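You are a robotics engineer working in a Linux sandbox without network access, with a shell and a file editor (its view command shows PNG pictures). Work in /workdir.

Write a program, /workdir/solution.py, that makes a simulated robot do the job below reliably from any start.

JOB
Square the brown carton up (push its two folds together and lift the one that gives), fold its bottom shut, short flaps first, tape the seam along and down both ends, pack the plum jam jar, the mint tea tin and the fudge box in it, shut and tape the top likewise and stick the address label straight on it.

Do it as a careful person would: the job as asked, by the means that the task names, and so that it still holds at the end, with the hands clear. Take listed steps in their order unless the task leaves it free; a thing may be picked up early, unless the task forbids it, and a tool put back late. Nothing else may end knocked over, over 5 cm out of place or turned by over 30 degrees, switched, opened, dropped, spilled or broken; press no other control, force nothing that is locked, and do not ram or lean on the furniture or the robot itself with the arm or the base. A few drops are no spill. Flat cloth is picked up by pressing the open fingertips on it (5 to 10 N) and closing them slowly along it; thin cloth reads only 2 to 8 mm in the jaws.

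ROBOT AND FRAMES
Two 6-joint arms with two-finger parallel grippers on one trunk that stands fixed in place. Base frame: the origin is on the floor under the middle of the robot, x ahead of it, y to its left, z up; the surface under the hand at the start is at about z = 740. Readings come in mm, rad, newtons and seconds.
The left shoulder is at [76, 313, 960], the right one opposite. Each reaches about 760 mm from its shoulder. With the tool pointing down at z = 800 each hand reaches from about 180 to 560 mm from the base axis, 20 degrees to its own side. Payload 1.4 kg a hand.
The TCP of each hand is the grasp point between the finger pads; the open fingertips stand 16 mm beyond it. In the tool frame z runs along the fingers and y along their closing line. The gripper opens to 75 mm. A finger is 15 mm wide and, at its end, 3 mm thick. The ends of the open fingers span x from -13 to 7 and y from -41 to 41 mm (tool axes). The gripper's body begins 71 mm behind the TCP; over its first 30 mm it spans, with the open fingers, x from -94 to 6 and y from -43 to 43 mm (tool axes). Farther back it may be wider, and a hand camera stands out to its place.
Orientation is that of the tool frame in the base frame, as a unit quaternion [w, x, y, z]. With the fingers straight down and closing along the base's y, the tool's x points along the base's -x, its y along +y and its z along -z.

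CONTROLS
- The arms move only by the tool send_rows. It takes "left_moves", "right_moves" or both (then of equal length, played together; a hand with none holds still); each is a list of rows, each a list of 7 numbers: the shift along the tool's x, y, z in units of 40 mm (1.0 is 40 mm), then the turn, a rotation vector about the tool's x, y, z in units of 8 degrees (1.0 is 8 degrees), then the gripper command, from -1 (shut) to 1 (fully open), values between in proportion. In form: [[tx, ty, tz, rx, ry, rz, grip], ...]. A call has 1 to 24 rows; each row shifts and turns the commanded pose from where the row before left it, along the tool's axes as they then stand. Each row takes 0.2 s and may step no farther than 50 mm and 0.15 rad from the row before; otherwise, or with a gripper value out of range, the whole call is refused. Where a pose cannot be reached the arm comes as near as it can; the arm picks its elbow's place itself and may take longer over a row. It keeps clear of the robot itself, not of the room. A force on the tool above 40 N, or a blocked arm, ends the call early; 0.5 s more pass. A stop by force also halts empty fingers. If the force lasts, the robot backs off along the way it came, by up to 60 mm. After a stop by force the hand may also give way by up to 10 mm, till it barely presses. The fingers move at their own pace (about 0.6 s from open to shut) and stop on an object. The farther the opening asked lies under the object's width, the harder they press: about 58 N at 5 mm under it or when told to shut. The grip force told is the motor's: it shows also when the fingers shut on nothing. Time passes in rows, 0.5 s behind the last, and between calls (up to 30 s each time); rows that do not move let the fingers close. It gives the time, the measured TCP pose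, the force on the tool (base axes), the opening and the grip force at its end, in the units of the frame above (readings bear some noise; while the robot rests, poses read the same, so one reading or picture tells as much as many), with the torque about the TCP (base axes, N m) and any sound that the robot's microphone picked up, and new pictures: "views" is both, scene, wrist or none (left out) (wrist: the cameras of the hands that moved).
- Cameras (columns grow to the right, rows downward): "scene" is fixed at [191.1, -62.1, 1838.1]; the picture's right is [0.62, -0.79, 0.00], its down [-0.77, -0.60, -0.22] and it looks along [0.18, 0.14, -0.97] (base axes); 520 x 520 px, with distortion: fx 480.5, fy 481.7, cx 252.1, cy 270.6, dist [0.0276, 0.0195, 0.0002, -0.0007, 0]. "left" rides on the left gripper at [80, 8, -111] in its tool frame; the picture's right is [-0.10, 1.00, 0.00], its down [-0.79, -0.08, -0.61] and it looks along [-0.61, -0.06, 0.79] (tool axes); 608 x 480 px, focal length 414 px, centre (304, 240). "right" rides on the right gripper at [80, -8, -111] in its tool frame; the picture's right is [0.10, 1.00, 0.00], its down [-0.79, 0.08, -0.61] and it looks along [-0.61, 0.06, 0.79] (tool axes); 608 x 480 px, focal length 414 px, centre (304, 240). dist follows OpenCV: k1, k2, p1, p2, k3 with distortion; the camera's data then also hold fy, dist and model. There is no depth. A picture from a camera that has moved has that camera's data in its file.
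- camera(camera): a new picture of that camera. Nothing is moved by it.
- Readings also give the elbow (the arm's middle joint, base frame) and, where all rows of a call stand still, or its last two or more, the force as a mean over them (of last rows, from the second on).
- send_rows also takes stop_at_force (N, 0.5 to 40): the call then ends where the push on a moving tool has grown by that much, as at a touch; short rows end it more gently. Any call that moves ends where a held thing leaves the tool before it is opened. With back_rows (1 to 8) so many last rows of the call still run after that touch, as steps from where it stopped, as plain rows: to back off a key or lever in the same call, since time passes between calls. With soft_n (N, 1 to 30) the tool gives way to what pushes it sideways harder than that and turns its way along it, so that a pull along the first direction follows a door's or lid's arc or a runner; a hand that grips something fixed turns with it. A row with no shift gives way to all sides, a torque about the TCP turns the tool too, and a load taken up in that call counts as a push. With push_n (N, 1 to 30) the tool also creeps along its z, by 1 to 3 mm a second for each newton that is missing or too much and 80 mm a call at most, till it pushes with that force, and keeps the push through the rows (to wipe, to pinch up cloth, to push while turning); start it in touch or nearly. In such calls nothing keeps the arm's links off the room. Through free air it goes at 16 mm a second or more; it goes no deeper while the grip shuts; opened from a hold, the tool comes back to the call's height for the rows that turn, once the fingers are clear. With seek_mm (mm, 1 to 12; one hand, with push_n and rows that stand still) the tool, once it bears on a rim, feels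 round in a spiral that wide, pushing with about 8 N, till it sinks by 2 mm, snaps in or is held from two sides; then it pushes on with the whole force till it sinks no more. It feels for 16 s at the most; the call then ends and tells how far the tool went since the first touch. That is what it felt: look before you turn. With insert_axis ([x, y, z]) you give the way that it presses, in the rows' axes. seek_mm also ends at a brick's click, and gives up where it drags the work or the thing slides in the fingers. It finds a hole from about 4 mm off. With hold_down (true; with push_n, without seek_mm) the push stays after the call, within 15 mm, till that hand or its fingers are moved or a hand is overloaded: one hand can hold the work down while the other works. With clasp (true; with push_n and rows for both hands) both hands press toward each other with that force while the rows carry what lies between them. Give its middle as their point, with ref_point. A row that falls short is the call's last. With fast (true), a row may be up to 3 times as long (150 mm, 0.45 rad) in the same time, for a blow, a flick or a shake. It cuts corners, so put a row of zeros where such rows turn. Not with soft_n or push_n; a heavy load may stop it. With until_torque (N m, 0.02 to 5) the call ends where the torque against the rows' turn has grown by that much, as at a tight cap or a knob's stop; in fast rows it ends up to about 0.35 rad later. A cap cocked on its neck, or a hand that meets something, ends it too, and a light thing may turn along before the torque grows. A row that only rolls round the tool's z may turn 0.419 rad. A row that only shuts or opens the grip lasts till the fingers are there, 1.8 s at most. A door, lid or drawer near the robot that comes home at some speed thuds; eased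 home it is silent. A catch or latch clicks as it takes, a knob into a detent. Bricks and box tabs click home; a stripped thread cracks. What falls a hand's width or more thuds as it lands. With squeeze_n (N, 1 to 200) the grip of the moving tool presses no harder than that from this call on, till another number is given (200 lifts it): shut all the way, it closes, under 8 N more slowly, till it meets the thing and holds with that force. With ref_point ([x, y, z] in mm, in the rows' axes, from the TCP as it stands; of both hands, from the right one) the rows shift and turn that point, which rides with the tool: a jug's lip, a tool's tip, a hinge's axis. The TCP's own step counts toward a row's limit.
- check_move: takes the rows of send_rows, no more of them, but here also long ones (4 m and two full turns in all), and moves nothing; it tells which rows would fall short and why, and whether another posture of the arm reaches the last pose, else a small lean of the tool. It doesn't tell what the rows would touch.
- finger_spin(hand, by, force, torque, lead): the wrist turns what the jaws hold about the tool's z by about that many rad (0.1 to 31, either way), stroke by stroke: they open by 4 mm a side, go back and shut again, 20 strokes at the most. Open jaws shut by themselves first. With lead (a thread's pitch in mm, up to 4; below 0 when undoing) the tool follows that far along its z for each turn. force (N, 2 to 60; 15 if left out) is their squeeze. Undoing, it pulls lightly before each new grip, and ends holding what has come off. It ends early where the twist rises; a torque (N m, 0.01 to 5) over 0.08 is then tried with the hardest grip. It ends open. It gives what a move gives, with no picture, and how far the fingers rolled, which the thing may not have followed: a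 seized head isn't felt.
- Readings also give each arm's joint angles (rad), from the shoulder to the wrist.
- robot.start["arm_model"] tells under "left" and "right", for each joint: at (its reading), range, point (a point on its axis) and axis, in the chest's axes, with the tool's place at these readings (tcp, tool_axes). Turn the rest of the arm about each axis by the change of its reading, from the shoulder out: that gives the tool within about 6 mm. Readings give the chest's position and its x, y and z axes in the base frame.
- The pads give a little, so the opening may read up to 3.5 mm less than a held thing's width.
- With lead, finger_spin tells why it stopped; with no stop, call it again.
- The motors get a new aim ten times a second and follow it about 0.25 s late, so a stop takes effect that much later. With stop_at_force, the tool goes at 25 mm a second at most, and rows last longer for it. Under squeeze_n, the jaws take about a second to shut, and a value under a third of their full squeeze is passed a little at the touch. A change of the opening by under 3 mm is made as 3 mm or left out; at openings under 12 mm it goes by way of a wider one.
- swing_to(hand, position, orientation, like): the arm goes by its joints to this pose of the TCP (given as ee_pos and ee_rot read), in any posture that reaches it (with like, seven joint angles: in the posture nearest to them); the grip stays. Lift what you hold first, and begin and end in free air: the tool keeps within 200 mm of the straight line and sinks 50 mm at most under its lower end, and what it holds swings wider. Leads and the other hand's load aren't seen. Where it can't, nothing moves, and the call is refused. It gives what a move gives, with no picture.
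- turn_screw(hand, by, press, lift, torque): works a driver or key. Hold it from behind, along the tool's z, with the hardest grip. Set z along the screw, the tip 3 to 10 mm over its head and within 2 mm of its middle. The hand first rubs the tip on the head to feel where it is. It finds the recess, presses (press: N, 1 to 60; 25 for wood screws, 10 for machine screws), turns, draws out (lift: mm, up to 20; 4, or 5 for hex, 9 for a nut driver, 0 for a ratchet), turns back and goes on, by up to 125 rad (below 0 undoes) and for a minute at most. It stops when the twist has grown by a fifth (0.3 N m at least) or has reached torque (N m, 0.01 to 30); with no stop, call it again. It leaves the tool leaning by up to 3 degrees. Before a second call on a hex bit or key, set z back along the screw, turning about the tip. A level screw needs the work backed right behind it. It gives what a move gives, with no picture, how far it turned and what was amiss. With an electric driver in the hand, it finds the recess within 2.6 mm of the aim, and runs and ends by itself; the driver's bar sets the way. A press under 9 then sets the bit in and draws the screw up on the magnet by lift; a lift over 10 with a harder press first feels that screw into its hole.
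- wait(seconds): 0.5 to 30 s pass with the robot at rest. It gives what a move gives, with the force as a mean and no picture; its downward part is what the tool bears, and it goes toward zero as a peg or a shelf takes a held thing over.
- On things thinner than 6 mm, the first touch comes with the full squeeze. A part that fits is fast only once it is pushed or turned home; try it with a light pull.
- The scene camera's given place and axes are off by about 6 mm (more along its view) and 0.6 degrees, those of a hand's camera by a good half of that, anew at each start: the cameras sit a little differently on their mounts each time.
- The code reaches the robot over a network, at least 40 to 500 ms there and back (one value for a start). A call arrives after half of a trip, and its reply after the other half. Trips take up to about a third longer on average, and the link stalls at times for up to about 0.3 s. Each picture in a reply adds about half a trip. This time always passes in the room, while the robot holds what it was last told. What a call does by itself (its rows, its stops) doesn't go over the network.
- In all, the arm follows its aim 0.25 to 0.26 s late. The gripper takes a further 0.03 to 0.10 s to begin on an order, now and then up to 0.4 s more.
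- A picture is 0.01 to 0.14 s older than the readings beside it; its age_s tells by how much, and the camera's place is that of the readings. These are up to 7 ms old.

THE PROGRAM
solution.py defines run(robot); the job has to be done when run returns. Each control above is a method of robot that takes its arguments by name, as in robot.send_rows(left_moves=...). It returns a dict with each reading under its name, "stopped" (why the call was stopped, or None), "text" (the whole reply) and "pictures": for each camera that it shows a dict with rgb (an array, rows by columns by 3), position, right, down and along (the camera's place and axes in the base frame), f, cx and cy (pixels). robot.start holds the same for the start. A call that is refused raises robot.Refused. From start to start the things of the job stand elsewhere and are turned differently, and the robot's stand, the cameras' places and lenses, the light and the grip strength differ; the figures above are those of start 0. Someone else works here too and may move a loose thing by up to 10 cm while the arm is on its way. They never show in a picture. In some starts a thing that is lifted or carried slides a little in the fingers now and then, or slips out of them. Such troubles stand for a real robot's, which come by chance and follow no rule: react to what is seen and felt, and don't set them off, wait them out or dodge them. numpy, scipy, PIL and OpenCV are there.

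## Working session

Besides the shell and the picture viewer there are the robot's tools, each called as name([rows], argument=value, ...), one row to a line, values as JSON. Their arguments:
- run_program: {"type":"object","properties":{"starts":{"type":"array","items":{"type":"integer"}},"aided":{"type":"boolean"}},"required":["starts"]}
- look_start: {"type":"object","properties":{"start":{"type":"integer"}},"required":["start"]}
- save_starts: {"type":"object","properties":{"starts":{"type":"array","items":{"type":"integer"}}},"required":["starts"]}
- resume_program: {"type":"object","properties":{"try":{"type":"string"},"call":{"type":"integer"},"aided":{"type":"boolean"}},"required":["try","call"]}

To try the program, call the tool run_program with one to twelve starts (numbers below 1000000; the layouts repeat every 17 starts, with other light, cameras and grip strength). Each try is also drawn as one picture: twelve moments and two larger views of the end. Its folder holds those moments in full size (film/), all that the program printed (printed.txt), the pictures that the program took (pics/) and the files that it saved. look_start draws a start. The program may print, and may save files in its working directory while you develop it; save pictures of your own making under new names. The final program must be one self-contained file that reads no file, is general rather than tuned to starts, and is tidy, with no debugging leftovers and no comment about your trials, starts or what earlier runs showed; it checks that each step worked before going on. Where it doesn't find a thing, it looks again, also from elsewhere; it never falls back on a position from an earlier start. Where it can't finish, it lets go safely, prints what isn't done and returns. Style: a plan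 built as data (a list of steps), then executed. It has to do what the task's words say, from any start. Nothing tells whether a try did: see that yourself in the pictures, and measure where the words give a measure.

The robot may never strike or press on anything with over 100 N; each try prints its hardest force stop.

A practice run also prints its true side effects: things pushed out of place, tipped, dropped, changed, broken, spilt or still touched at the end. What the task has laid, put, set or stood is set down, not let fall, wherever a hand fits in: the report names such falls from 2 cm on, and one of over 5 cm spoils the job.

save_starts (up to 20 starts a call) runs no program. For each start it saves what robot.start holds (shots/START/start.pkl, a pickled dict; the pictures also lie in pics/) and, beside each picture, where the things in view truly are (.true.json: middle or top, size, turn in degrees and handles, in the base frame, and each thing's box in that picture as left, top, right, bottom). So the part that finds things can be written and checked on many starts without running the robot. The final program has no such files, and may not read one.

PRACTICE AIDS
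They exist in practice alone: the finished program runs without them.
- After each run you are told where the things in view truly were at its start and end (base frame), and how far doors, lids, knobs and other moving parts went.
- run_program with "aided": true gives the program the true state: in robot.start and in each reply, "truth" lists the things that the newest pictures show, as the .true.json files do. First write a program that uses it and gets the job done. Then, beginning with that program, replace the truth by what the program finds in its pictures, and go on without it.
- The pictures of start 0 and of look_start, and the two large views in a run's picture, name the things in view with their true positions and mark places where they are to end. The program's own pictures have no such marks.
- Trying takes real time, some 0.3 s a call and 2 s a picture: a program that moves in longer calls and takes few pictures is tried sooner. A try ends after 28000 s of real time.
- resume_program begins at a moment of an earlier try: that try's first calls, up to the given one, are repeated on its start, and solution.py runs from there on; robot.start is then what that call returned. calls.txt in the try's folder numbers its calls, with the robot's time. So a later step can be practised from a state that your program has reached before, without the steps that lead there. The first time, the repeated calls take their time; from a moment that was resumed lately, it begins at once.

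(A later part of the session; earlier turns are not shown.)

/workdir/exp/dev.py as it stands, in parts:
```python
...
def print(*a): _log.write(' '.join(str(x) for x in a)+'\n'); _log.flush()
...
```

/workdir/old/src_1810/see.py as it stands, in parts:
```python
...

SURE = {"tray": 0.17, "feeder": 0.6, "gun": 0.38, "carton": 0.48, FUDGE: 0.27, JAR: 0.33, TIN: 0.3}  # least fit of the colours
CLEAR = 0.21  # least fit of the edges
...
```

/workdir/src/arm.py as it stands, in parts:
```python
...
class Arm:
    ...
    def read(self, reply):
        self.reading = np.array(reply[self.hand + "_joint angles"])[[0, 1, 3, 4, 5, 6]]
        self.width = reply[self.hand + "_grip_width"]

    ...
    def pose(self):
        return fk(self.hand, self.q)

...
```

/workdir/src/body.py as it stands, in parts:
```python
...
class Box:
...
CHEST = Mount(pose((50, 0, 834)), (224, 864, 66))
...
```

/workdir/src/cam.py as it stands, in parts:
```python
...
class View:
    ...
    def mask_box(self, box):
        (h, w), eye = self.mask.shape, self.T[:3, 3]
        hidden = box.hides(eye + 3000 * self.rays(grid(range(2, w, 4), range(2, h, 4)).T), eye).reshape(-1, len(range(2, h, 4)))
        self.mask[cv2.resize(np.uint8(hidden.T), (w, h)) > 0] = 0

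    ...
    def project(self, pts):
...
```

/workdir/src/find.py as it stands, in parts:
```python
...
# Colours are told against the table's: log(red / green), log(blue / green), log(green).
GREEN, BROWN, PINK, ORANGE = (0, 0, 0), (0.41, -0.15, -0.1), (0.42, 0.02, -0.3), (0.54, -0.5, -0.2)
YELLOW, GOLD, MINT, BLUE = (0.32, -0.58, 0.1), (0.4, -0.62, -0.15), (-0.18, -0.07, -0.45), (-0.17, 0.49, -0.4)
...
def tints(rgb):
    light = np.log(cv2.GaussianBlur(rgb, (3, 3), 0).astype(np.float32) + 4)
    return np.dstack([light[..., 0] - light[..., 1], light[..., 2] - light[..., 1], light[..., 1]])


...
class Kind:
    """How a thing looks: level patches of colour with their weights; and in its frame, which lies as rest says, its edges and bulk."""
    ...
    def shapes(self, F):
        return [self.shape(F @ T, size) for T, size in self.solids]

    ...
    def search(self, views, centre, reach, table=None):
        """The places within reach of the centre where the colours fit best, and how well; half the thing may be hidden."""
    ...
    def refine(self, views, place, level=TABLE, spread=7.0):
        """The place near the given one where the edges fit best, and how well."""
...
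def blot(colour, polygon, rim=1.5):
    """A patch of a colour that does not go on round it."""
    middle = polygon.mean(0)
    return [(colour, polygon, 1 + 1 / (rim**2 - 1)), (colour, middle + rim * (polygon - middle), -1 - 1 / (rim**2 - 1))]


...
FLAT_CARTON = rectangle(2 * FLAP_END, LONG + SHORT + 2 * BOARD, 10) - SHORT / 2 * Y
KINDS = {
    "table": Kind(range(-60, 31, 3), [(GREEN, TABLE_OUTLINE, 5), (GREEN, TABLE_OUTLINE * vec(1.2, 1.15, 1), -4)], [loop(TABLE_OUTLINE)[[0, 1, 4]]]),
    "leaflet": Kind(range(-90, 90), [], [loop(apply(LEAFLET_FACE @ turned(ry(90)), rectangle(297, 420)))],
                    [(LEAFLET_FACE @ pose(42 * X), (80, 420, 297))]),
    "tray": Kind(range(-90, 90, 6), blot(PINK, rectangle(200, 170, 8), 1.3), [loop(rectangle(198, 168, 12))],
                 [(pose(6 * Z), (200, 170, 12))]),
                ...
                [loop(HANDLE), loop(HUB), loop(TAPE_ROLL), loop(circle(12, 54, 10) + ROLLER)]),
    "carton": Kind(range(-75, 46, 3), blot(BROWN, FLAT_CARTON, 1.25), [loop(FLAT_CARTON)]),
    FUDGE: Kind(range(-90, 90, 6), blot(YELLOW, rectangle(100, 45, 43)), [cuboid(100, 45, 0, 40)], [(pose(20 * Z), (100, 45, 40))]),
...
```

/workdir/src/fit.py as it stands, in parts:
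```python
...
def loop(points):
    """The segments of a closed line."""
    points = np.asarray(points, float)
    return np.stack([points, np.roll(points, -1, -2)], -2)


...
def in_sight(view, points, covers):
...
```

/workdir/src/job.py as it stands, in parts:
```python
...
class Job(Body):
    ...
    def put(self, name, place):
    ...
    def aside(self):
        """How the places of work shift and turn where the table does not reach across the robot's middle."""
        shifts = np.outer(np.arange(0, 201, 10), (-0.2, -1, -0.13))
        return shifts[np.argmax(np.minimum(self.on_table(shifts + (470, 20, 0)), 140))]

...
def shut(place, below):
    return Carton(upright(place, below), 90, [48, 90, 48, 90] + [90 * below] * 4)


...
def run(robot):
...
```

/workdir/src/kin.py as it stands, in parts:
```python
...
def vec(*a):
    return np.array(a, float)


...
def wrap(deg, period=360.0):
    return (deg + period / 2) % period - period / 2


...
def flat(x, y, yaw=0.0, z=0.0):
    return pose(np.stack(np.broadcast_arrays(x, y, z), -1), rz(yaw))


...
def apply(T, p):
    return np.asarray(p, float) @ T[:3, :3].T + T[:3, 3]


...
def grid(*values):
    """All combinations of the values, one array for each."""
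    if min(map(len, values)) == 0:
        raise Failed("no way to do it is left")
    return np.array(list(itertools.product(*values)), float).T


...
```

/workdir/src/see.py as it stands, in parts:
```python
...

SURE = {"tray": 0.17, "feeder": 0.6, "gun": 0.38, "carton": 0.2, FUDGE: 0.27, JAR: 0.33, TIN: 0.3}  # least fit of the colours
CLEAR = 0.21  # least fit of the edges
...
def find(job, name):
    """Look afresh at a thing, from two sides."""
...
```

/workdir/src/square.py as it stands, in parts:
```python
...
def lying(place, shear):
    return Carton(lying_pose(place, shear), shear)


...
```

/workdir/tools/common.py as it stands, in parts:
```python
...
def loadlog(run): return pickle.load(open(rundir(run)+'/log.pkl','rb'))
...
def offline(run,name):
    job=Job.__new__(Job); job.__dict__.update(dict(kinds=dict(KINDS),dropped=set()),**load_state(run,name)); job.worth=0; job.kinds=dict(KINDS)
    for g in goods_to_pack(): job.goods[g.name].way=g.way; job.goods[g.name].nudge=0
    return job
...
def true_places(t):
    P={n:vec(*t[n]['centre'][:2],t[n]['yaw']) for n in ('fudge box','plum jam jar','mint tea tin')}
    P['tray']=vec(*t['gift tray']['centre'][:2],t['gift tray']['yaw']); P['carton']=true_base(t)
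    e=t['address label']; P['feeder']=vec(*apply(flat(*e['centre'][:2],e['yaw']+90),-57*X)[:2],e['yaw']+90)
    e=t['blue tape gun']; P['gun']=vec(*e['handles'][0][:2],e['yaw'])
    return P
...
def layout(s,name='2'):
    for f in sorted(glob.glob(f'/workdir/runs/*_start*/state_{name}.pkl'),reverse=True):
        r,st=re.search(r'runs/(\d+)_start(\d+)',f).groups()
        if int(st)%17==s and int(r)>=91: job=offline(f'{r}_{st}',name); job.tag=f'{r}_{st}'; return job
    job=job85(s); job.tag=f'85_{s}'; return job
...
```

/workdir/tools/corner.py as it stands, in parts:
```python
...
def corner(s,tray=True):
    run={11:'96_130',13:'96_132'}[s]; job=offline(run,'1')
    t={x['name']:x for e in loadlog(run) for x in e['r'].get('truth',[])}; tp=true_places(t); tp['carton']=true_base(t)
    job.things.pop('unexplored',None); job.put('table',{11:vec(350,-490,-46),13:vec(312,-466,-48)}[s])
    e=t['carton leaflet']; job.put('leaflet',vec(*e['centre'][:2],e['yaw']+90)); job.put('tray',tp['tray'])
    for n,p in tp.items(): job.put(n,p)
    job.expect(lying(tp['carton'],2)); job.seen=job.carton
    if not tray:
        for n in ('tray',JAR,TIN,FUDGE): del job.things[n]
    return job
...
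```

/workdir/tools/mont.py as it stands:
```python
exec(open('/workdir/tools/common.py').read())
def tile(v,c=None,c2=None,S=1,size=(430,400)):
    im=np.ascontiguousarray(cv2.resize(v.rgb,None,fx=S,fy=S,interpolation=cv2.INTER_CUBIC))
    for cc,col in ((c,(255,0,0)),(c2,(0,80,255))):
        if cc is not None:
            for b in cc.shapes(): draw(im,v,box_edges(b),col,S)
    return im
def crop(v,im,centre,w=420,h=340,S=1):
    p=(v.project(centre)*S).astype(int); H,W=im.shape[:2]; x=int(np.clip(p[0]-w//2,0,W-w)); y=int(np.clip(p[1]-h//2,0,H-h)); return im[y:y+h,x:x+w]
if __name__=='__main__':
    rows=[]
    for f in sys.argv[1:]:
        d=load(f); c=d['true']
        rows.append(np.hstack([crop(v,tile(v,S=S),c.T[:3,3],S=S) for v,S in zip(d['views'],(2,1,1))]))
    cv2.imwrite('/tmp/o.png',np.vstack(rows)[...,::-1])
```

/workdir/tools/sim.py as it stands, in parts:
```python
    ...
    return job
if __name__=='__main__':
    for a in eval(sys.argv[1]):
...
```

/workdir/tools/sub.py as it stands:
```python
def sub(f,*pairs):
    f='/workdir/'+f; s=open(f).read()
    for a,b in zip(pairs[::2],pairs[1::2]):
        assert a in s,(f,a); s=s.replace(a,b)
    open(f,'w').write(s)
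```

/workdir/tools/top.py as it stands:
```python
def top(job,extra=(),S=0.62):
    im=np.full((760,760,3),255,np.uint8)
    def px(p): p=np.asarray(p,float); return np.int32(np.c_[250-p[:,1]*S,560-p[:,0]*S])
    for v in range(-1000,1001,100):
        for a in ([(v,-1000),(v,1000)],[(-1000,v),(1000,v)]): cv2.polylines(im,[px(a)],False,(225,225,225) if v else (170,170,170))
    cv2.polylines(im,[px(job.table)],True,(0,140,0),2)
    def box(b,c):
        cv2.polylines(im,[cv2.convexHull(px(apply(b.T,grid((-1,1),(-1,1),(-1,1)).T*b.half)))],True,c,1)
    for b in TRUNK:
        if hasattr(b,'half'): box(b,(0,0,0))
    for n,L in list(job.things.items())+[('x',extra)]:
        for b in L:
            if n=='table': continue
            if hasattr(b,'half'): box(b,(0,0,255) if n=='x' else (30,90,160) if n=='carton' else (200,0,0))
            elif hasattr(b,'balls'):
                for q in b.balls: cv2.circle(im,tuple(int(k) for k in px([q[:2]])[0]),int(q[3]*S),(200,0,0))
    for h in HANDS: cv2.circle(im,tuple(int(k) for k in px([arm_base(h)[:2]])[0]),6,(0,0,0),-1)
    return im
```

```bash
cd /workdir && cat > /tmp/a.py <<'E'
exec(open('/workdir/tools/corner.py').read())
SH=(0.43,-0.22,-0.85)
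def f(run):
    job=offline(run,'1'); V=job.views
    for v in V: v.mask_box(CHEST); v.edges=None
    t0={}
    for e in loadlog(run)[:53]:
        for x in e['r'].get('truth',[]): t0[x['name']]=x
    P=true_places(t0); hands=[v for v in V if v.hand]
    a=KINDS['table'].search(V,(550,-150),400)[0]; p,sc=KINDS['table'].refine(hands,a[0]); job.put('table',p)
    o=f'{run} '; n='carton'
    pts=apply(flat(*P[n]),FLAT_CARTON.mean(0)+grid(range(-100,101,10),range(-160,161,10),[0]).T)
    C=[]
    for v in hands:
        ok=in_sight(v,pts,[]); px=v.project(pts[ok]).astype(int); C.append((tints(v.rgb)-v.tint)[px[:,1],px[:,0]])
    C=np.vstack(C)
    if run[:3]=='108': o+=' '.join(str((100*np.median(C[(C[:,2]<=a)&(C[:,2]>a-.4)],0)).round()) for a in (0.2,-.2,-.6,-1,-1.4))+'\n   '
    K=Kind(range(-75, 46, 3), blot(BROWN, FLAT_CARTON, 1.25)+blot(SH, FLAT_CARTON, 1.25), [loop(FLAT_CARTON)])
    for k,(pl,fit) in enumerate(K.search(V,p,620,job.table)):
        pl,sc=K.refine(hands,pl); e=pl-P[n]; e[2]=wrap(e[2],180)
        o+=f' {fit*100:.0f}/{sc*100:.0f}'+(f'X{pl.astype(int)}' if abs(e).max()>20 else f'!{abs(e).max():.0f}' if abs(e).max()>4 else '')
    print(o,flush=True)
for r in sys.argv[1:]: f(r)
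E
python3 /tmp/a.py 108_232 108_249 108_266 106_222 106_235 2>/dev/null > /tmp/o1  & python3 /tmp/a.py 108_234 108_251 108_268 106_229 106_226 > /tmp/o2 2>/dev/null; wait; cat /tmp/o1 /tmp/o2
```

```text
108_232 [ 0.  2. 16.] [ 35. -15. -22.] [nan nan nan] [nan nan nan] [nan nan nan]
    53/42!7 48/5X[ 136 -224   44] 31/7X[-103 -505  -40] 30/11X[  45 -686  -53]
108_249 [-0.  2. 11.] [ 37. -13. -22.] [nan nan nan] [nan nan nan] [nan nan nan]
    67/38!5 42/10X[  42 -685  -53] 42/12X[ -92 -509  -44] 35/28X[-159 -656   45]
108_266 [-0.  2.  5.] [ 36. -15. -24.] [nan nan nan] [nan nan nan] [nan nan nan]
    61/44!5 36/9X[ -90 -501  -40] 34/10X[  44 -682  -55] 30/31X[-150 -644   45]
106_222  73/43 39/14X[ 362 -392    0] 35/10X[ 301 -271   13] 29/5X[ 549 -464  -12]
106_235  68/54!4 50/20X[ 322 -296  -78] 30/6X[ 525 -442  -34] 10/13X[873 -46 -82]
108_234 [0. 1. 3.] [ 36. -18. -29.] [nan nan nan] [nan nan nan] [nan nan nan]
    64/40 32/18X[-156 -527  -46] 28/37X[   1 -684  -45] 23/18X[-229 -721   45]
108_251 [-0.  1.  6.] [ 34. -15. -25.] [ 38. -20. -63.] [nan nan nan] [nan nan nan]
    50/42 36/18X[-152 -525  -45] 27/39X[   5 -680  -44] 23/19X[-224 -716   46]
108_268 [-0.  2. 17.] [ 35. -15. -24.] [nan nan nan] [nan nan nan] [nan nan nan]
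    63/47 41/19X[-154 -525  -45] 40/12X[  56 -407  -41] 39/11X[ -76 -340    0]
106_229  73/50 48/20X[ 393 -306  -79] 32/8X[ 574 -493  -68] 11/24X[839 -76   0]
106_226  59/49!5 31/21X[ 391 -311    2] 27/6X[ 435 -125  -20] 23/5X[ 625 -431  -26]
```

```bash
cd /workdir && python3 - <<'E'
exec(open('tools/sub.py').read().split("if __name__")[0])
sub('src/find.py','blot(BROWN, FLAT_CARTON, 1.25), [','blot(BROWN, FLAT_CARTON, 1.25) + blot(SHADED, FLAT_CARTON, 1.25), [',
'GREEN, BROWN, PINK, ORANGE = (0, 0, 0), (0.41, -0.15, -0.1), ','GREEN, BROWN, SHADED, PINK, ORANGE = (0, 0, 0), (0.41, -0.15, -0.1), (0.43, -0.22, -0.85), ')
sub('src/see.py','"carton": 0.2','"carton": 0.4')
E
cat src/gun.py src/turn.py src/label.py; cat tools/sim.py
```

```text
# ---------------------------------------------------------------- the tape gun

# The gun's frame: origin in the handle's middle, x towards the roll, y to its upper side, z up as it lies.
ROLL, ROLLER = vec(130, 25, 0), vec(235, -34, 0)
GUN_LEVEL = TABLE + 29
GUN_WEIGHT, GUN_MIDDLE = 4.0, vec(110, 0, -5)
GUN_BALLS = np.array([(x, 0, 0, 14) for x in range(-48, 60, 20)]
                     + [(*(ROLL + p), 15) for z in (-14, 14) for p in circle(40, z, 10)]
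                     + [(*(ROLLER + (x, y, z)), 12) for x, y in ((0, 0), (-10, 14), (-37, 8), (-65, 10)) for z in (-17, 17)])
TAPING_GRASP = pose((38, 0, -6), down(0, 10, 180))
GUN_GRIPPED = 33 * X
GUN_AS_TAKEN = inv(TAPING_GRASP) @ pose((5, 0, 4.5))  # the pads draw the handle in a little


def lying_gun(place):
    return flat(*place, GUN_LEVEL)


def pick_and_place(starts, ends, lift):
    """Hand poses for moving a thing: before the grasp, at it, lifted, over the goal, at it, and withdrawn."""
    return np.stack([starts @ pose(-60 * Z), starts, shifted(starts, lift * Z), shifted(ends, lift * Z), ends,
                     ends @ pose(-60 * Z)], -3)


def plan_gun_shift(job, start, goal):
    A, B = lying_gun(start), lying_gun(goal)
    room = clearance(np.array([placed(blend(A, B, s), GUN_BALLS) for s in np.linspace(0, 1, 6)]), job.shapes(("gun", "table")))
    if room[1:].min() < min(room[0], 12) or room[-1] < 12:
        raise Failed("no room for the tape gun")
    job.need_table(*apply(B, [ROLL + 30 * X, ROLL - 50 * Y, ROLL - 50 * X, ROLLER]))
    lean, tilt = grid(range(-20, 51, 10), (0, 3, 6))
    spots = np.outer(np.minimum(1.2 * lean - 2, 22), X) - 4 * Z  # upright fingers have to keep farther from the roll
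    grasps, cost = np.r_[pose(spots, rx(tilt) @ down(0, lean)), [TAPING_GRASP]], np.r_[np.maximum(20 - lean, 0) / 40 + tilt / 6, 1.5]
    return job.best("right", pick_and_place(A @ grasps, B @ grasps, 14), 55, cost, but=("gun", "arm"), touching=("table",))


def plan_gun_grasp(job, place):
    T = lying_gun(place) @ TAPING_GRASP
    return job.best("right", np.array([[T @ pose(-60 * Z), T, shifted(T, 110 * Z)]]), 55, but=("gun", "arm"), touching=("table",))


def gun_spots(home):
    """Places near the gun's own where it may be taken the other way round, as taping needs."""
    spots = home + grid(range(-60, 141, 20), range(-120, 61, 20), range(20, 91, 10)).T
    reach = margin(ik("right", lying_gun(spots.T) @ TAPING_GRASP))
    return spots[np.argsort(norm((spots - home) * (1, 1, 2)) / 400 - np.minimum(reach, 0.3) / 0.15)][:300]


def plan_gun_way(job, start, goals, purpose):
    """The places by which the gun gets to a goal that serves the purpose; it may have to be grasped anew on the way."""
    def plan(*way):
        for here, there in zip((start, *way), way):
            plan_gun_shift(job, here, there)
        purpose(job, way[-1])
        return way

    with contextlib.suppress(Failed):
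        return job.best_of(plan, goals[:, None], 6)
    goal = job.best_place(goals, lambda goal: (purpose(job, goal), plan_gun_shift(job, goal, goal)), 3)
    stops = start + nearest(grid(range(-200, 201, 40), range(-200, 201, 40), range(-90, 91, 30)).T, wrap(goal - start, vec(9e3, 9e3, 360)) / 2)
    return job.best_of(plan, ((stop, goal) for stop in stops[:300]), 4)


def take_handle(job, above, T):
    if job.gun_home is None:
        job.gun_home = job.places["gun"]
    job.ease(right=T)
    job.grasp("right", 15, 27, "gun", above)
    job.arms["right"].weight = GUN_WEIGHT, apply(inv(T) @ lying_gun(job.places["gun"]), GUN_MIDDLE)


def leave_handle(job, T, place):
    job.move(step=8, hold=1, right=T)
    job.release("right", 55, T @ pose(-60 * Z))
    job.put("gun", place)


def shift_gun(job, goal):
    path = approach(job, "right", "gun", 55, lambda: plan_gun_shift(job, job.places["gun"], goal))
    take_handle(job, *path[:2])
    job.move(step=12, turn=5, right=path[2:4])
    leave_handle(job, path[4], goal)


def put_gun_back(job):
    def near_home(job, place):
        job.worth -= norm(place - job.gun_home) / 30

    find(job, "gun")
    if not gun_is_home(job):
        homes = nearest(job.gun_home + grid((0, 12, 22, -12), (0, -12, -22, 12), (0,)).T, job.gun_home)
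        for place in plan_gun_way(job, job.places["gun"], homes, near_home):
            shift_gun(job, place)


def gun_is_home(job):
    off = inv(lying_gun(job.gun_home)) @ lying_gun(job.places["gun"])
    return abs(bearing(off[:, 0])) < 15 and max(norm(apply(off, p) - p) for p in (0 * X, GUN_MIDDLE)) < 38


def take_gun(job):
    find(job, "gun")
    if not can(plan_gun_grasp, job, job.places["gun"]):
        spots = gun_spots(job.places["gun"] if job.gun_home is None else job.gun_home)
        for place in plan_gun_way(job, job.places["gun"], spots, plan_gun_grasp):
            shift_gun(job, place)
    path = approach(job, "right", "gun", 55, lambda: plan_gun_grasp(job, job.places["gun"]))
    take_handle(job, *path[:2])
    job.gun_in_hand = GUN_AS_TAKEN
    job.arms["right"].load = placed(job.gun_in_hand, GUN_BALLS)
    job.move(step=15, hold=1, right=path[2])
    job.arms["right"].weigh()


def put_gun_down(job):
    T = lying_gun(job.places["gun"]) @ pose(4.5 * Z) @ inv(job.gun_in_hand)
    job.travel("right", shifted(T, 70 * Z))
    job.ease(right=shifted(T, 12 * Z))
    leave_handle(job, T, job.places["gun"])
    job.gun_in_hand = GUN_AS_TAKEN


def gun_at(seam, x, z, steep):
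    """The gun with its roller at x along the seam and z over it, and its handle raised by steep."""
    R = ry(-np.asarray(steep, float)) @ np.column_stack([-X, Z, Y])
    return seam @ pose(np.stack(np.broadcast_arrays(x, 0, z), -1) - R @ ROLLER, R)

# ---------------------------------------------------------------- turning the carton

CLAMP_DIP = 0.19  # fingers that point down more steeply slide on a wall
CLAMP_OPENING, CLAMP_FORCE, CARTON_WEIGHT, SLIDING_FRICTION = 50.0, 7.0, 1.5, 0.3


def upright(place, shut_below=False):
    """The frame of a carton that stands at place (x, y, yaw), on its open flaps or on its shut end."""
    return flat(*place, TABLE + (HALF_DEPTH[0] + BOARD if shut_below else FLAP_END))


def corners(carton):
    return np.vstack([apply(b.T, grid((-1, 1), (-1, 1), (-1, 1)).T * b.half) for b in carton.shapes()])


def tumbling(carton, goal, lifts):
    """The carton on its way to the goal, its lowest corner that high over the table."""
    way = [Carton(blend(carton.T, goal, s), carton.shear, carton.flaps) for s in np.linspace(0, 1, len(lifts))]
    for c, lift in zip(way, lifts):
        c.T = shifted(c.T, (TABLE + lift - corners(c)[:, 2].min()) * Z)
    return way


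def plan_standing_up(job, carton, place):
    return job.best_of(lambda turn: plan_swinging(job, carton, upright(place) @ turned(rz(turn)), 1), zip((0, 180)))


def plan_swinging(job, carton, goal, up):
    """A hand's way with the flap, which bends to suit it, as the lying carton goes up to the goal or only along."""
    way = tumbling(carton, goal, up * vec(0, 5, 15, 20, 20, 15, 0))
    for c in way[1:]:
        job.need_room(c.shapes(), 10)
    job.need_table(*corners(way[-1]))
    along, slant, side, first, last = grid((-35, 0, 35), range(-80, 81, 10), (0, 180), (-8, -16, -24), (-8, 0, 8, 14))
    cost = abs(along) / 100 + abs(slant) / 120 + abs(first) / 40 + abs(last) / 20
    grasp = pinches(along, slant, side)
    bends = first + up * (np.outer((0, 0, 0, 0, 0.3, 0.7, 1), last) - np.outer((0, 0.4, 0.8, 1, 1, 1, 1), first))
    poses = [c.frames()[6] @ turned(rx(-b)) @ grasp for c, b in zip(way, bends)]
    for k in range(1 if up else len(way)):
        poses[k] = pose((way[k].frames()[6] @ grasp)[:, :3, 3], poses[k][:, :3, :3])
    paths = np.stack([poses[0] @ pose(-60 * Z), *poses, shifted(poses[-1] @ pose(-40 * Z), 28 * way[-1].frames()[6, :3, 2])], 1)
    walls = [c.shapes(but=(6,)) for c in (way[0], *way, way[-1])]
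    return job.best_of(lambda hand: (hand, job.best(hand, paths, 40, cost, also=walls, but=("arm", "carton"))), zip(HANDS))


def carry_by_flap(job, hand, path, carton):
    """Pinch the upper long flap of the lying carton's bottom and lead it along the path."""
    job.park(OTHER[hand])
    job.travel(hand, path[0], 40)
    job.ease(**{hand: path[1]})
    job.grasp(hand, 1, 7, "flap", path[0])
    job.move(step=14, turn=4, hold=1, **{hand: path[2:-1]})
    job.expect(carton)
    job.release(hand, 30, path[-1])


def plan_clamping(job, carton, goal, level, lift):
    """Both hands' ways as they clamp the long walls. To tip the carton, one hand drives it with open fingers; shut ones are pivots."""
    way = tumbling(carton, goal, lift * vec(0, 0.7, 1, 1, 1, 0.7, 0))
    for c in way[1:]:
        job.need_room(c.shapes(), 10)
    job.need_table(*(corners(way[-1]) * 0.7 + goal[:3, 3] * 0.3))
    stages, off = [way[0], *way, way[-1]], np.outer(np.r_[35, np.zeros(len(way)), 35], Z)
    shares, walls = np.r_[0, np.linspace(0, 1, len(way)), 1], [c.shapes() for c in stages]

    def faces(hand):
        out = -SIDE[hand] * np.sign(carton.T[1, 1]) * Y
        return np.array([c.T for c in stages]) @ pose(out * (SHORT / 2 + BOARD) + level * Z, axes_zx(out, X))

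    def driving(hand):
        spin, *keys = grid(range(0, 360, 15), *[(-40, -26, -14, -7, 0, 7, 14, 26, 40)] * 3)
        tilts = np.array(keys).T @ [np.interp(shares, (0, 0.5, 1), k) for k in np.eye(3)]
        paths = faces(hand) @ touch_at(off, Z, rz(spin)[:, None] @ ry(tilts) @ FINGERS_DOWN)
        cost = np.abs(tilts).max(1) / 90 + np.ptp(tilts, axis=1) / 120 + 30 * np.maximum(-paths[..., 2, 2].min(1) - CLAMP_DIP, 0)
        return job.best(hand, paths[cost < 4], CLAMP_OPENING, cost[cost < 4], also=walls, but=("arm", "carton"))

    def pivoting(hand):
        F = faces(hand)
        slant, dip, roll = grid(range(-48, 49, 6), (0, 5, 8, 11) if lift else range(0, 61, 10), range(-180, 180, 20))
        R = down(bearing(-F[:, :3, 2].mean(0)) + slant, 90 - dip, roll)
        paths = touch_at((F @ pose(off))[:, :3, 3], F[:, :3, 2], R[:, None])
        return job.best(hand, paths, 0, abs(slant) / 70 + dip / 60, also=walls, but=("arm", "carton"))

    def plan(driver):
        paths = {hand: pivoting(hand) for hand in HANDS if hand != driver}
        return way[-1], driver, {driver: driving(driver), **paths} if driver else paths

    return job.best_of(plan, zip(HANDS if lift else [None]))


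def clamp_and_carry(job, carton, driver, paths, drag):
    """Clamp the carton between the hands and lead it along the paths against a force of drag."""
    job.reach({h: P[0] for h, P in paths.items()}, {h: CLAMP_OPENING * (h == driver) for h in HANDS})
    job.ease(**{h: blend(P[1], P[0], 0.15) for h, P in paths.items()})
    inward = {h: unit(carried(paths[OTHER[h]], TIP) - carried(paths[h], TIP)) for h in HANDS}
    pressing = {h: loaded(h, P, CLAMP_FORCE * inward[h]) for h, P in paths.items()}
    leading = {h: loaded(h, P, CLAMP_FORCE * inward[h] + drag / 2) for h, P in paths.items()}
    job.move(step=6, hold=1, **{h: [paths[h][1], pressing[h][1]] for h in HANDS})
    job.move(step=12, turn=4, hold=1, **{h: [*leading[h][1:-1], shifted(pressing[h][-2], -4 * Z)] for h in HANDS})
    job.move(step=8, **{h: paths[h][-2:] for h in HANDS})
    job.expect(carton)


def plan_setting_down(job, carton, places):
    """From its end, the carton goes on to stand on its taped bottom."""
    options = [(flat(*place) @ turned(ry(180)), level) for place in places for level in (-34, -40)]
    return job.best_of(lambda goal, level: plan_clamping(job, carton, goal, level, 14), options, 3)


def turn_on_end(job, places):
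    def plan(x, y, yaw, level):
        first = plan_clamping(job, job.carton, flat(x, y, yaw) @ turned(ry(90)), level, 14)
        plan_setting_down(job, first[0], places[:3])
        return first

    options = nearest(grid(range(440, 521, 20), range(-20, 61, 20), (-20, -10, 0), (-20, -34)).T, (480, 40, -10, -20))
    options[:, :3] += job.aside()
    clamp_and_carry(job, *job.best_of(plan, options[:40], 3), CARTON_WEIGHT * Z)


def turn_open_end_up(job, places):
    if not job.carton.taped:
        carton, driver, paths = plan_setting_down(job, job.carton, places)
        clamp_and_carry(job, Carton(carton.T @ turned(ry(180)), 90, np.roll(carton.flaps, 4)), driver, paths, CARTON_WEIGHT * Z)


def shift_carton(job, places, weight):
    """Slide the upright carton to the first of the places where it can be brought."""
    options = [(flat(*place), level) for place in places for level in (34, 20)]
    carton, driver, paths = job.best_of(lambda goal, level: plan_clamping(job, job.carton, goal, level, 0), options, 2)
    way = carton.T[:3, 3] - job.carton.T[:3, 3]
    clamp_and_carry(job, carton, driver, paths, SLIDING_FRICTION * weight * way / max(norm(way), 10))

# ---------------------------------------------------------------- the address label

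# The label's frame: origin in the middle of the edge that overhangs the feeder, x along the label.
LABEL, LABEL_LEVEL, LABEL_ASIDE = vec(114, 76), TABLE + 75, 24.0
LABEL_PINCH, LABEL_FREE, LABEL_DROOP = 15.0, 38.0, 12.0
LABEL_BALLS = np.array([(x, 0, z, 14) for x in (-28, 22) for z in (35, 65, 100)], float)


def plan_peeling(job, side):
    """One finger goes under the label's free end, which bends up between the pads as they shut."""
    dip = np.arange(25.0, 56, 5)
    bent = LABEL_FREE * X + (LABEL_FREE - LABEL_PINCH) * np.c_[-cos(dip), 0 * dip, sin(dip)]
    spots = np.stack(np.broadcast_arrays((-35, 0, 24), (LABEL_PINCH, 0, 3), bent, (LABEL_PINCH, 0, 45), (LABEL_PINCH + 10, 0, 125)), 1)
    paths = flat(*job.places["feeder"], LABEL_LEVEL) @ tip_at(spots, down(0, 90 - dip, side)[:, None])
    return job.best("right", paths, 34, abs(dip - 30) / 25, but=("arm", "label"), touching=("feeder",))


def plan_laying(job, carton, side):
    """The label's far edge touches first and sticks; then the fingers swing down round it."""
    def plan(aside):
        far = seam_of(carton) @ flat(-LABEL[0] / 2, aside, 180)
        dip = np.arange(30.0, 46, 5)
        slopes = np.outer(dip + LABEL_DROOP, (1, 1, 0.7, 0.45, 0.25, 0.12, 0.12, 0.12))
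        spots = (LABEL[0] - LABEL_PINCH) * np.stack([-cos(slopes), 0 * slopes, sin(slopes)], -1)
        spots += [45 * Z, 8 * Z, *np.zeros((4, 3)), (-22, 0, 3), (-50, 0, 25)]
        paths = far @ tip_at(spots, down(0, 90 - dip, side)[:, None])
        return far, job.best("right", paths, 10, abs(dip - 35) / 30, want=8, but=("arm", "label"), touching=("carton",), load=NOTHING)

    return job.best_of(plan, zip((LABEL_ASIDE, -LABEL_ASIDE)))


def peel_label(job):
    def plan(side):
        plan_laying(job, job.carton, side)
        plan_peeling(job, side)
        return side

    find(job, "feeder")
    side = job.best_of(plan, zip((90, -90)))
    path = approach(job, "right", "feeder", 34, lambda: plan_peeling(job, side))
    job.ease(right=path[1])
    job.move(step=4, opening=13, ramp=True, right=path[2])
    job.grasp("right", -1, 3, "label", path[0])
    job.move(step=8, hold=1, right=path[3:])
    job.arms["right"].load, job.label_side = LABEL_BALLS, side


def lay_label(job):
    far, path = plan_laying(job, job.carton, job.label_side)
    job.travel("right", path[0])
    job.ease(right=path[1])
    job.move(step=6, hold=1, right=path[2:6])
    job.release("right", 10, *path[6:])
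    job.label = far @ pose(-LABEL[0] * X)


def press_label(job):
    """Dab the label down from end to end; rubbing would drag the carton along."""
    def plan(hand):
        yaw, lean = grid(range(0, 360, 180), range(-50, 51, 10))
        spots = apply(job.label, np.outer(np.linspace(LABEL[0] - 9, 9, 6), X))
        R = job.label[:3, :3] @ ry(lean) @ rz(yaw) @ FINGERS_DOWN
        paths = touch_at(spots, Z, R[:, None])
        return hand, job.best(hand, paths, 40, give(hand, paths[:, 0], Z) / 10, but=("arm",), touching=("carton",))

    hand, dabs = job.best_of(plan, zip(HANDS))
    job.park(OTHER[hand])
    job.travel(hand, shifted(dabs[0], 40 * Z), 40)
    way = [P for T in dabs for P in (shifted(T, 14 * Z), T, *[loaded(hand, T, -7 * Z)] * 3, T, shifted(T, 14 * Z))]
    job.move(step=12, **{hand: way + [shifted(dabs[-1], 50 * Z)]})
# planning-only run of the whole chain against a robot that goes where it is told:  tools/par tools/sim.py '[(layout,seed),..]'
exec(open('/workdir/tools/common.py').read())
import traceback
class Fake:
    class Refused(Exception): pass
DRIFT={'draw':((3,1,1),(6,5,4)),'lift':((5,1,0),(3,4,1)),'push':((0,5,-1),(2,1,1)),'set the':((2,3,-1),(5,8,3)),'stand':((9,-3,0),(6,2,1)),'far short':((4,-2,0),(4,2,1)),
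       "bottom's second":((0,0,0),(3,22,2)),'turn':((0,0,0),(4,2,3)),'bring':((0,0,0),(4,4,2))}
def call(job,name,**a):
    job.moves+=name!='camera'; job.calls+=1
    for h,arm in job.arms.items():
        arm.reading=(np.delete(a['like'],2) if name=='swing_to' and a['hand']==h else ik(h,arm.aim)-arm.offset); arm.width=arm.width if arm.holds else arm.opening
    job.sounds+=['rip']; return dict(stopped=None,text='')
Body.call=call
_rows=Arm.rows
def rows(arm,aims,op):
    q=ik(arm.hand,np.array(aims)); c=clearance(body(arm.hand,q,op[-1]),TRUNK).min(); m=margin(q-arm.offset).min()
    if c<2 or m<0.02:
        fr=[f.name for f in traceback.extract_stack() if f.name not in('rows','move','<dictcomp>','ease')][-1]; J.notes.append(f'{J.n}:{fr} tr{c:.0f} m{m:.2f}')
    return _rows(arm,aims,op)
Arm.rows=rows
def grasp(job,hand,a,b,what,*r,**k): job.grip(hand,0); job.arms[hand].holds=what; job.arms[hand].width=(a+b)/2; job.things.pop(what,None)
Body.grasp=grasp; Body.look=lambda job,c:FakeView; Arm.learn=lambda *a:None
def feel_down(job,**p): job.move(**p); return p
Body.feel_down=feel_down
def locate(*a): return True
def see_near(*a): return True
def fit_held(job,views,frames,spread,*a): return 0*spread
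_lah=look_at_held
def look_at_held(job,*a):
    V=_lah(job,*a)
    if not V: job.notes.append(f'{job.n}:no held view')
    return V
class FakeView: T=pose((0,0,2000))
_loosen=loosen
def loosen(job):
    try: _loosen(job)
    except Failed as e:
        if 'rim' not in str(e): raise
    job.expect(lying(job.carton.base(),14))
def sim_see(job):
    if job.seen is job.carton and job.seen_at==job.moves: return
    clear_hands(job); c=job.carton; m,s=next((v for k,v in DRIFT.items() if k in job.what),((0,0,0),(1.5,1.5,.7))); d=job.noise.normal(m,s)
    if abs(c.T[2,1])>.5: c=lying(c.base()+d,c.shear+job.noise.normal(0,1)*(c.shear>5))
    else: c=Carton(shifted(flat(*c.T[:2,3])@turned(rz(d[2]))@flat(*-c.T[:2,3])@c.T,d*(1,1,0)),c.shear-6*('stand' in job.what),c.flaps+np.r_[job.noise.normal(0,1.5,4),0,0,0,0])
    job.expect(c); middle=corners(c).mean(0)
    n=sum(can(job.look_at,h,middle,430,bearing(middle-arm_base(h))+15*SIDE[h],55) for h in HANDS if not job.arms[h].holds)
    if not n: job.notes.append(f'{job.n}:no view')
    job.seen,job.seen_at=job.carton,job.moves
look_names=('see_carton','see_tape'); see_carton=sim_see
def attempt(job,what,action):
    try: action(job)
    except Failed as e:
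        tb=[t.name for t in traceback.extract_tb(e.__traceback__) if t.name not in('<lambda>','attempt','best','best_of','best_place')]
        note=f'{job.n}:!{">".join(tb[-2:])} {str(e)[:32]}'
        if note not in job.notes: job.notes.append(note)
        for h in HANDS: can(job.back_off,h)
        return str(e)
def simulate(s,seed,first=2,last=99,job=None):
    global J
    J=job=job or layout(s); job.robot=Fake; job.notes=[]; job.calls=0; job.noise=np.random.default_rng(seed+100*s); job.sounds=[]; t=time.time(); job.at={}
    job.goods={g.name:g for g in goods_to_pack()}; job.taping_places={}; job.gun_in_hand=GUN_AS_TAKEN; job.gun_home=job.places['gun']; job.seen=job.carton; job.seen_at=-1
    for k,v in Job.__dict__.get('fresh',lambda j:{})(job).items(): setattr(job,k,v)
    def wrap_(n,st):
        def do(job):
            job.n,job.what=n,st.what; job.at[n]=job.carton; st.do(job)
        return st._replace(do=do,look=sim_see if st.look and st.look.__name__ in look_names else st.look)
    try: carry_out(job,[wrap_(n,st) for n,st in enumerate(PLAN)][first:last]); end='ok'
    except Failed as e: end=f'FAILED {job.n}'
    c=job.carton
    tidy(f'L{s}/{seed}',end,f'{time.time()-t:.0f}s',*(['at',c.base().round() if abs(c.T[2,1])>.5 else np.r_[c.T[:2,3],wrap(bearing(c.T[:,1])-90,180)].round()] if end!='ok' else []),'; '.join(dict.fromkeys(job.notes)))
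    return job
if __name__=='__main__':
    for a in eval(sys.argv[1]):
        try: simulate(*(a if isinstance(a,tuple) else (a,0)))
        except Exception: print(a,traceback.format_exc()[-500:])
```

```bash
cd /workdir && python3 - <<'E'
s=open('tools/corner.py').read()
s=s.replace("{11:'96_130',13:'96_132'}","{11:'108_249',13:'108_251'}").replace("{11:vec(350,-490,-46),13:vec(312,-466,-48)}","{11:vec(333,-455,-45),13:vec(294,-487,-46)}")
s=s.replace("e=t['carton leaflet']; job.put('leaflet',vec(*e['centre'][:2],e['yaw']+90))","job.put('leaflet',{11:vec(388,-603,-53),13:vec(405,-607,-40)}[s])")
open('tools/corner.py','w').write(s)
E
cat > /tmp/a.py <<'E'
exec(open('/workdir/tools/corner.py').read())
exec(open('/workdir/tools/top.py').read())
I=[]
for s in (11,13):
    job=corner(s); print(job.aside(),job.places['tray'],job.places['gun'],job.places['feeder'])
    p=vec(440,45,-12)+job.aside(); ex=lying(p,2).shapes()[:1]+[Box(flat(*p,745)@pose(-75*Y),(253,377,8))]+shut(vec(470,20,-15)+job.aside(),True).shapes()[:4]
    I.append(top(job,ex)[:,130:])
cv2.imwrite('/tmp/v.png',np.hstack(I))
for s in (0,1,2,3,4,5,6,7,8,9,10,12,14,15,16):
    try: job=layout(s); print(s,job.places['tray'].round(),job.aside()[1],end='; ')
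    except Exception as e: print(s,e)
E
python3 /tmp/a.py; sed -n 70,100p tools/common.py; cat src/pack.py
```

```text
[ -26.  -130.   -16.9] [ 597. -116.   98.] [-167. -517.  -46.] [  51.9 -484.1  -52. ]
[ -30.  -150.   -19.5] [ 539. -121.  -49.] [-172. -569.  -52.] [  18.7 -519.7  -45. ]
0 [511. 253.  -3.] -0.0; 1 [565. 371.   3.] -0.0; 2 [590. 358. -60.] -0.0; 3 [531. 301.  -2.] -0.0; 4 [441. 394. -48.] -0.0; 5 [638. 400. -42.] -0.0; 6 [544. 463. -79.] -0.0; 7 [507. 349.  58.] -0.0; 8 [556. 412.  72.] -0.0; 9 [498. 428. -78.] -0.0; 10 [554. 341. -66.] -0.0; 12 [609. 391. -44.] -0.0; 14 [484. 421. -93.] -0.0; 15 [373. 381. -59.] -0.0; 16 [553. 330.  62.] -0.0;     job.worth=0
    try: f(job,*a); return '%4.1f'%job.worth
    except Failed as e:
        import traceback; tb=[t.name for t in traceback.extract_tb(e.__traceback__)]; return ' '+[t for t in tb if t.startswith(('plan_','need_'))][-1][5:8]
def layout(s,name='2'):
    for f in sorted(glob.glob(f'/workdir/runs/*_start*/state_{name}.pkl'),reverse=True):
        r,st=re.search(r'runs/(\d+)_start(\d+)',f).groups()
        if int(st)%17==s and int(r)>=91: job=offline(f'{r}_{st}',name); job.tag=f'{r}_{st}'; return job
    job=job85(s); job.tag=f'85_{s}'; return job
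def tidy(*a): print(re.sub(r' +',' ',re.sub(r'\.(?=[ \]])','',' '.join(map(str,a)))).replace('[ ','['),flush=True)
def run_pics(run):
    """call number -> (picture path, reply)"""
    P=sorted([p for p in glob.glob(rundir(run)+'/pics/*.png') if int(os.path.basename(p).split('_')[0])>0],key=lambda p:int(os.path.basename(p).split('_')[0]))
    C=[e for e in loadlog(run) if e['name']=='camera']
    assert len(P)==len(C),(len(P),len(C))
    return {e['n']:(p,e['r']) for e,p in zip(C,P)}

# ---------------------------------------------------------------- packing

FUDGE, JAR, TIN = "fudge box", "plum jam jar", "mint tea tin"
FLOOR = TABLE + 8
# Ways down into the carton: the height over the floor, how far ahead of the spot, and how far tipped back.
# The hand barely fits, and its camera has to pass the near flap's edge with room to spare.
LENGTHWISE_IN = np.array([(205, 36, 13), (125, 38, 13), (69, 42, 21), (39, 42, 26), (21, 22, 11), (0, 0, 0)])
INTO_CORNER = np.array([(205, -12, 0), (150, -12, 0), (100, -8, 0), (55, 0, 0), (25, 0, 0), (0, 0, 0)])


class Goods:
    """A thing to pack; its frame is in the middle of its foot. Its spot leaves the near flap room to swing in."""

    def __init__(self, name, size, squeeze, weight, spot, way, grips):
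        self.name, self.size, self.squeeze, self.weight = name, vec(*size), squeeze, weight
        self.spot, self.way, self.round = vec(*spot), way, size[0] == size[1]
        self.grasps = [pose((along, 0, size[2] - depth), down(0, lean)) @ pose(-TOE) for lean, along, depth in grips]
        self.opening, self.taken_at, self.grasp, self.packed, self.nudge = size[1] + 19, None, None, False, 0.0

    def in_place(self, carton):
        return carton.T @ pose((*self.spot, FLOOR - carton.T[2, 3]))

    def shape(self, T):
        return (Cylinder if self.round else Box)(T @ pose(self.size[2] / 2 * Z), self.size)

    def balls(self):
        x, y, height = self.size / 2 - 8
        rim = circle(y, 0, 8) if self.round else grid(np.linspace(-x, x, 4), (-y, y), (0,)).T
        return np.c_[np.vstack([rim, rim + (2 * height + 8) * Z]), np.full(2 * len(rim), 8)]


def goods_to_pack():
    slanting = [(lean, 0, 24) for lean in range(45, 61, 5)]
    return [Goods(FUDGE, (100, 45, 40), 22, 1.6, (0, 0), LENGTHWISE_IN, ((15, 20, 28), (20, 28, 28), (24, 34, 28))),
            Goods(JAR, (54, 54, 68), 35, 2.4, (81, 44), INTO_CORNER, slanting),
            Goods(TIN, (51, 51, 70), 22, 1.2, (82, -40), INTO_CORNER, slanting)]


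def picking(grasps):
    """Hand poses before a grasp, at it and with the thing lifted."""
    return np.stack([shifted(grasps @ pose(-25 * Z), 35 * Z), grasps, shifted(grasps, 40 * Z)], -3)


def plan_pick(job, hand, goods, F, grasp):
    heading, = grid(range(0, 360, 10) if goods.round else (0, 180))
    paths = picking(F @ turned(rz(heading)) @ grasp)
    return job.best(hand, paths, goods.opening, want=20, but=("arm", goods.name), touching=("table", "tray"))


def plan_put_in(job, hand, goods, carton, grasp):
    """The hand's way down into the carton, leaning away from the wall that the spot is next to."""
    heights, ahead, tipped = goods.way.T
    aside = np.sign(goods.spot[1])
    yaw, tilt, shift, pitch = grid(range(0, 17, 4), range(4, 15, 2), (0,), (-5, 0, 5)) if aside else grid((0,), (0,), range(-4, 7, 2), range(-6, 7, 3))
    spots = np.c_[goods.spot[0] + ahead, goods.spot[1] * np.interp(heights, (55, 150), (1, 0.85)), heights + FLOOR - carton.T[2, 3]]
    spots = spots + np.c_[shift, 0 * shift, np.hypot(goods.size[0] * sin(pitch), goods.size[1] * sin(tilt)) / 2][:, None]
    paths = carton.T @ pose(spots, (rz(aside * yaw) @ rx(aside * tilt) @ ry(pitch))[:, None] @ ry(-tipped)) @ grasp
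    inside = [Box(b.T, 2 * b.half - (0, 4, 0)) for b in carton.shapes()] + [g.shape(g.in_place(carton)) for g in job.goods.values() if g.packed]
    return job.best(hand, paths, goods.size[1] + 7, tilt / 20 + yaw / 80 + abs(shift) / 20 + abs(pitch) / 12, want=9,
                    but=("arm", "carton", goods.name), avoid=[inside] * len(heights), load=NOTHING)


def plan_packing(job, goods, F):
    """A hand and a grasp with which the goods can be picked up from F and go into the carton."""
    def plan(hand, grasp):
        plan_pick(job, hand, goods, F, grasp)
        plan_put_in(job, hand, goods, job.carton, grasp)
        return hand, grasp

    return job.best_of(plan, itertools.product(HANDS, goods.grasps))


def plan_moving(job, hand, goods, F, goal):
    """The way to move the goods over the table with whatever grasp the hand can make; they roll into line as it shuts."""
    if clearance(placed(goal, goods.balls()), job.shapes(("table", goods.name))) < 12:
        raise Failed(f"no room for the {goods.name}")
    job.need_table(*apply(goal, rectangle(*goods.size[:2])))
    headings = range(0, 360, 30 if goods.round else 180)
    lean, heading, flip, roll, twist, along = grid(range(-50, 61, 10), headings, headings,
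                                                   *[(0,)] * 3 if goods.round else (range(-12, 13, 6), (-14, 0, 14), range(-24, 25, 12)))
    at = turned(rz(heading)) @ pose(np.outer(along, X) + (goods.size[2] - 22) * Z)
    hold = turned(down(0, lean)) @ pose(-TOE)
    paths = np.hstack([picking(F @ at @ turned(rz(twist) @ rx(roll)) @ hold), picking(goal @ turned(rz(flip)) @ at @ hold)[:, ::-1]])
    return job.best(hand, paths, goods.opening, abs(lean) / 100 + abs(roll) / 16 + abs(twist) / 28 + abs(along) / 60, want=20,
                    but=("arm", goods.name), touching=("table", "tray"))


def pick_up(job, hand, goods, plan):
    arm = job.arms[hand]
    job.park(OTHER[hand])
    path = approach(job, hand, goods.name, goods.opening, plan)
    job.ease(**{hand: path[1]})
    job.grasp(hand, goods.size[1] - 10, goods.size[1] + 9, goods.name, path[0], goods.squeeze)
    F = job.frame(goods.name)
    heading = bearing(inv(F) @ path[1, :, 1]) - 90
    F = F @ turned(rz(heading if goods.round else 180 * round(heading / 180)))
    goods.taken_at, goods.grasp = F, inv(F) @ path[1]
    arm.load, arm.weight = placed(inv(goods.grasp), goods.balls()), (goods.weight, apply(inv(goods.grasp), goods.size[2] / 2 * Z))
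    job.move(step=12, hold=1, **{hand: path[2]})
    return path


def plan_setting_ready(job, goods):
    """A hand, and a place on the table to which it can move the goods and from which they can be packed."""
    def plan(hand, place):
        plan_moving(job, hand, goods, job.frame(goods.name), flat(*place, TABLE))
        plan_packing(job, goods, flat(*place, TABLE))
        return hand, place

    options = []
    for hand in HANDS:
        spots = grid(range(300, 561, 25), -SIDE[hand] * np.arange(100, 451, 25), (0,) if goods.round else range(-60, 61, 20)).T
        spots = spots[job.on_table(spots) > 65]
        frames = flat(*spots.T, TABLE)
        free = clearance(placed(frames, goods.balls()), job.shapes(("table", goods.name)), 100.0)
        ease = np.minimum(margin(ik(hand, frames @ goods.grasps[0])), 0.4) + free / 150
        if any(can(plan_moving, job, hand, goods, job.frame(goods.name), F) for F in frames[np.argsort(-ease)[:60:12]]):
            options += [(hand, spot) for spot in spots[np.argsort(-ease)][:60]]
    return job.best_of(plan, options, 4)


def set_down(job, hand, goods, path, place):
    job.travel(hand, path[0])
    job.ease(**{hand: shifted(path[1], 8 * Z)})
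    job.move(step=6, hold=1, **{hand: shifted(path[1], -3 * Z)})
    job.put(goods.name, place)
    job.release(hand, goods.opening, path[2])


def set_back(job, hand, goods):
    set_down(job, hand, goods, picking(goods.taken_at @ goods.grasp)[::-1], job.places[goods.name])


def set_ready(job, goods):
    """Set the goods down where they can be taken as the carton needs it."""
    hand, place = plan_setting_ready(job, goods)
    path = pick_up(job, hand, goods, lambda: plan_moving(job, hand, goods, job.frame(goods.name), flat(*place, TABLE)))
    job.kinds[goods.name] = KINDS[goods.name]
    set_down(job, hand, goods, path[3:], place)


def put_in(job, hand, goods):
    arm = job.arms[hand]
    job.travel(hand, plan_put_in(job, hand, goods, job.carton, goods.grasp)[0])
    see_goods_in_hand(job, hand, goods)
    path = plan_put_in(job, hand, goods, job.carton, goods.grasp)
    job.ease(**{hand: path[1]})
    home = shifted(path[-1], 0.22 * (path[-1] - path[-2])[:3, 3])
    for k, (T, slack) in enumerate(zip([*path[2:-1], home], (10, 10, 10, 20))):
        job.move(step=8, hold=1, **{hand: shifted(T, goods.nudge * job.carton.T[:3, :2] @ np.sign(goods.spot))})
        if arm.pose[2, 3] - T[2, 3] > slack:
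            job.move(step=12, **{hand: path[k + 1::-1]})
            goods.nudge = (goods.nudge + 4) % 12  # the next try hugs the corner more, or less again
            raise Failed(f"the {goods.name} met something on its way into the carton")
    goods.packed = True
    job.release(hand, goods.size[1] + 7, *path[-2::-1])


def take_goods(job, goods):
    find(job, goods.name)
    if not can(plan_packing, job, goods, job.frame(goods.name)):
        for other in job.goods.values():
            if other is not goods and not other.packed and not can(plan_setting_ready, job, goods):
                set_ready(job, other)
        set_ready(job, goods)
        find(job, goods.name)
    hand, grasp = plan_packing(job, goods, job.frame(goods.name))
    pick_up(job, hand, goods, lambda: plan_pick(job, hand, goods, job.frame(goods.name), grasp))


def pack(job, name):
    goods, hand = job.goods[name], job.holder(name)
    if hand and not can(plan_put_in, job, hand, goods, job.carton, goods.grasp):
        set_back(job, hand, goods)
    if not job.holder(name):
        take_goods(job, goods)
    put_in(job, job.holder(name), goods)
```

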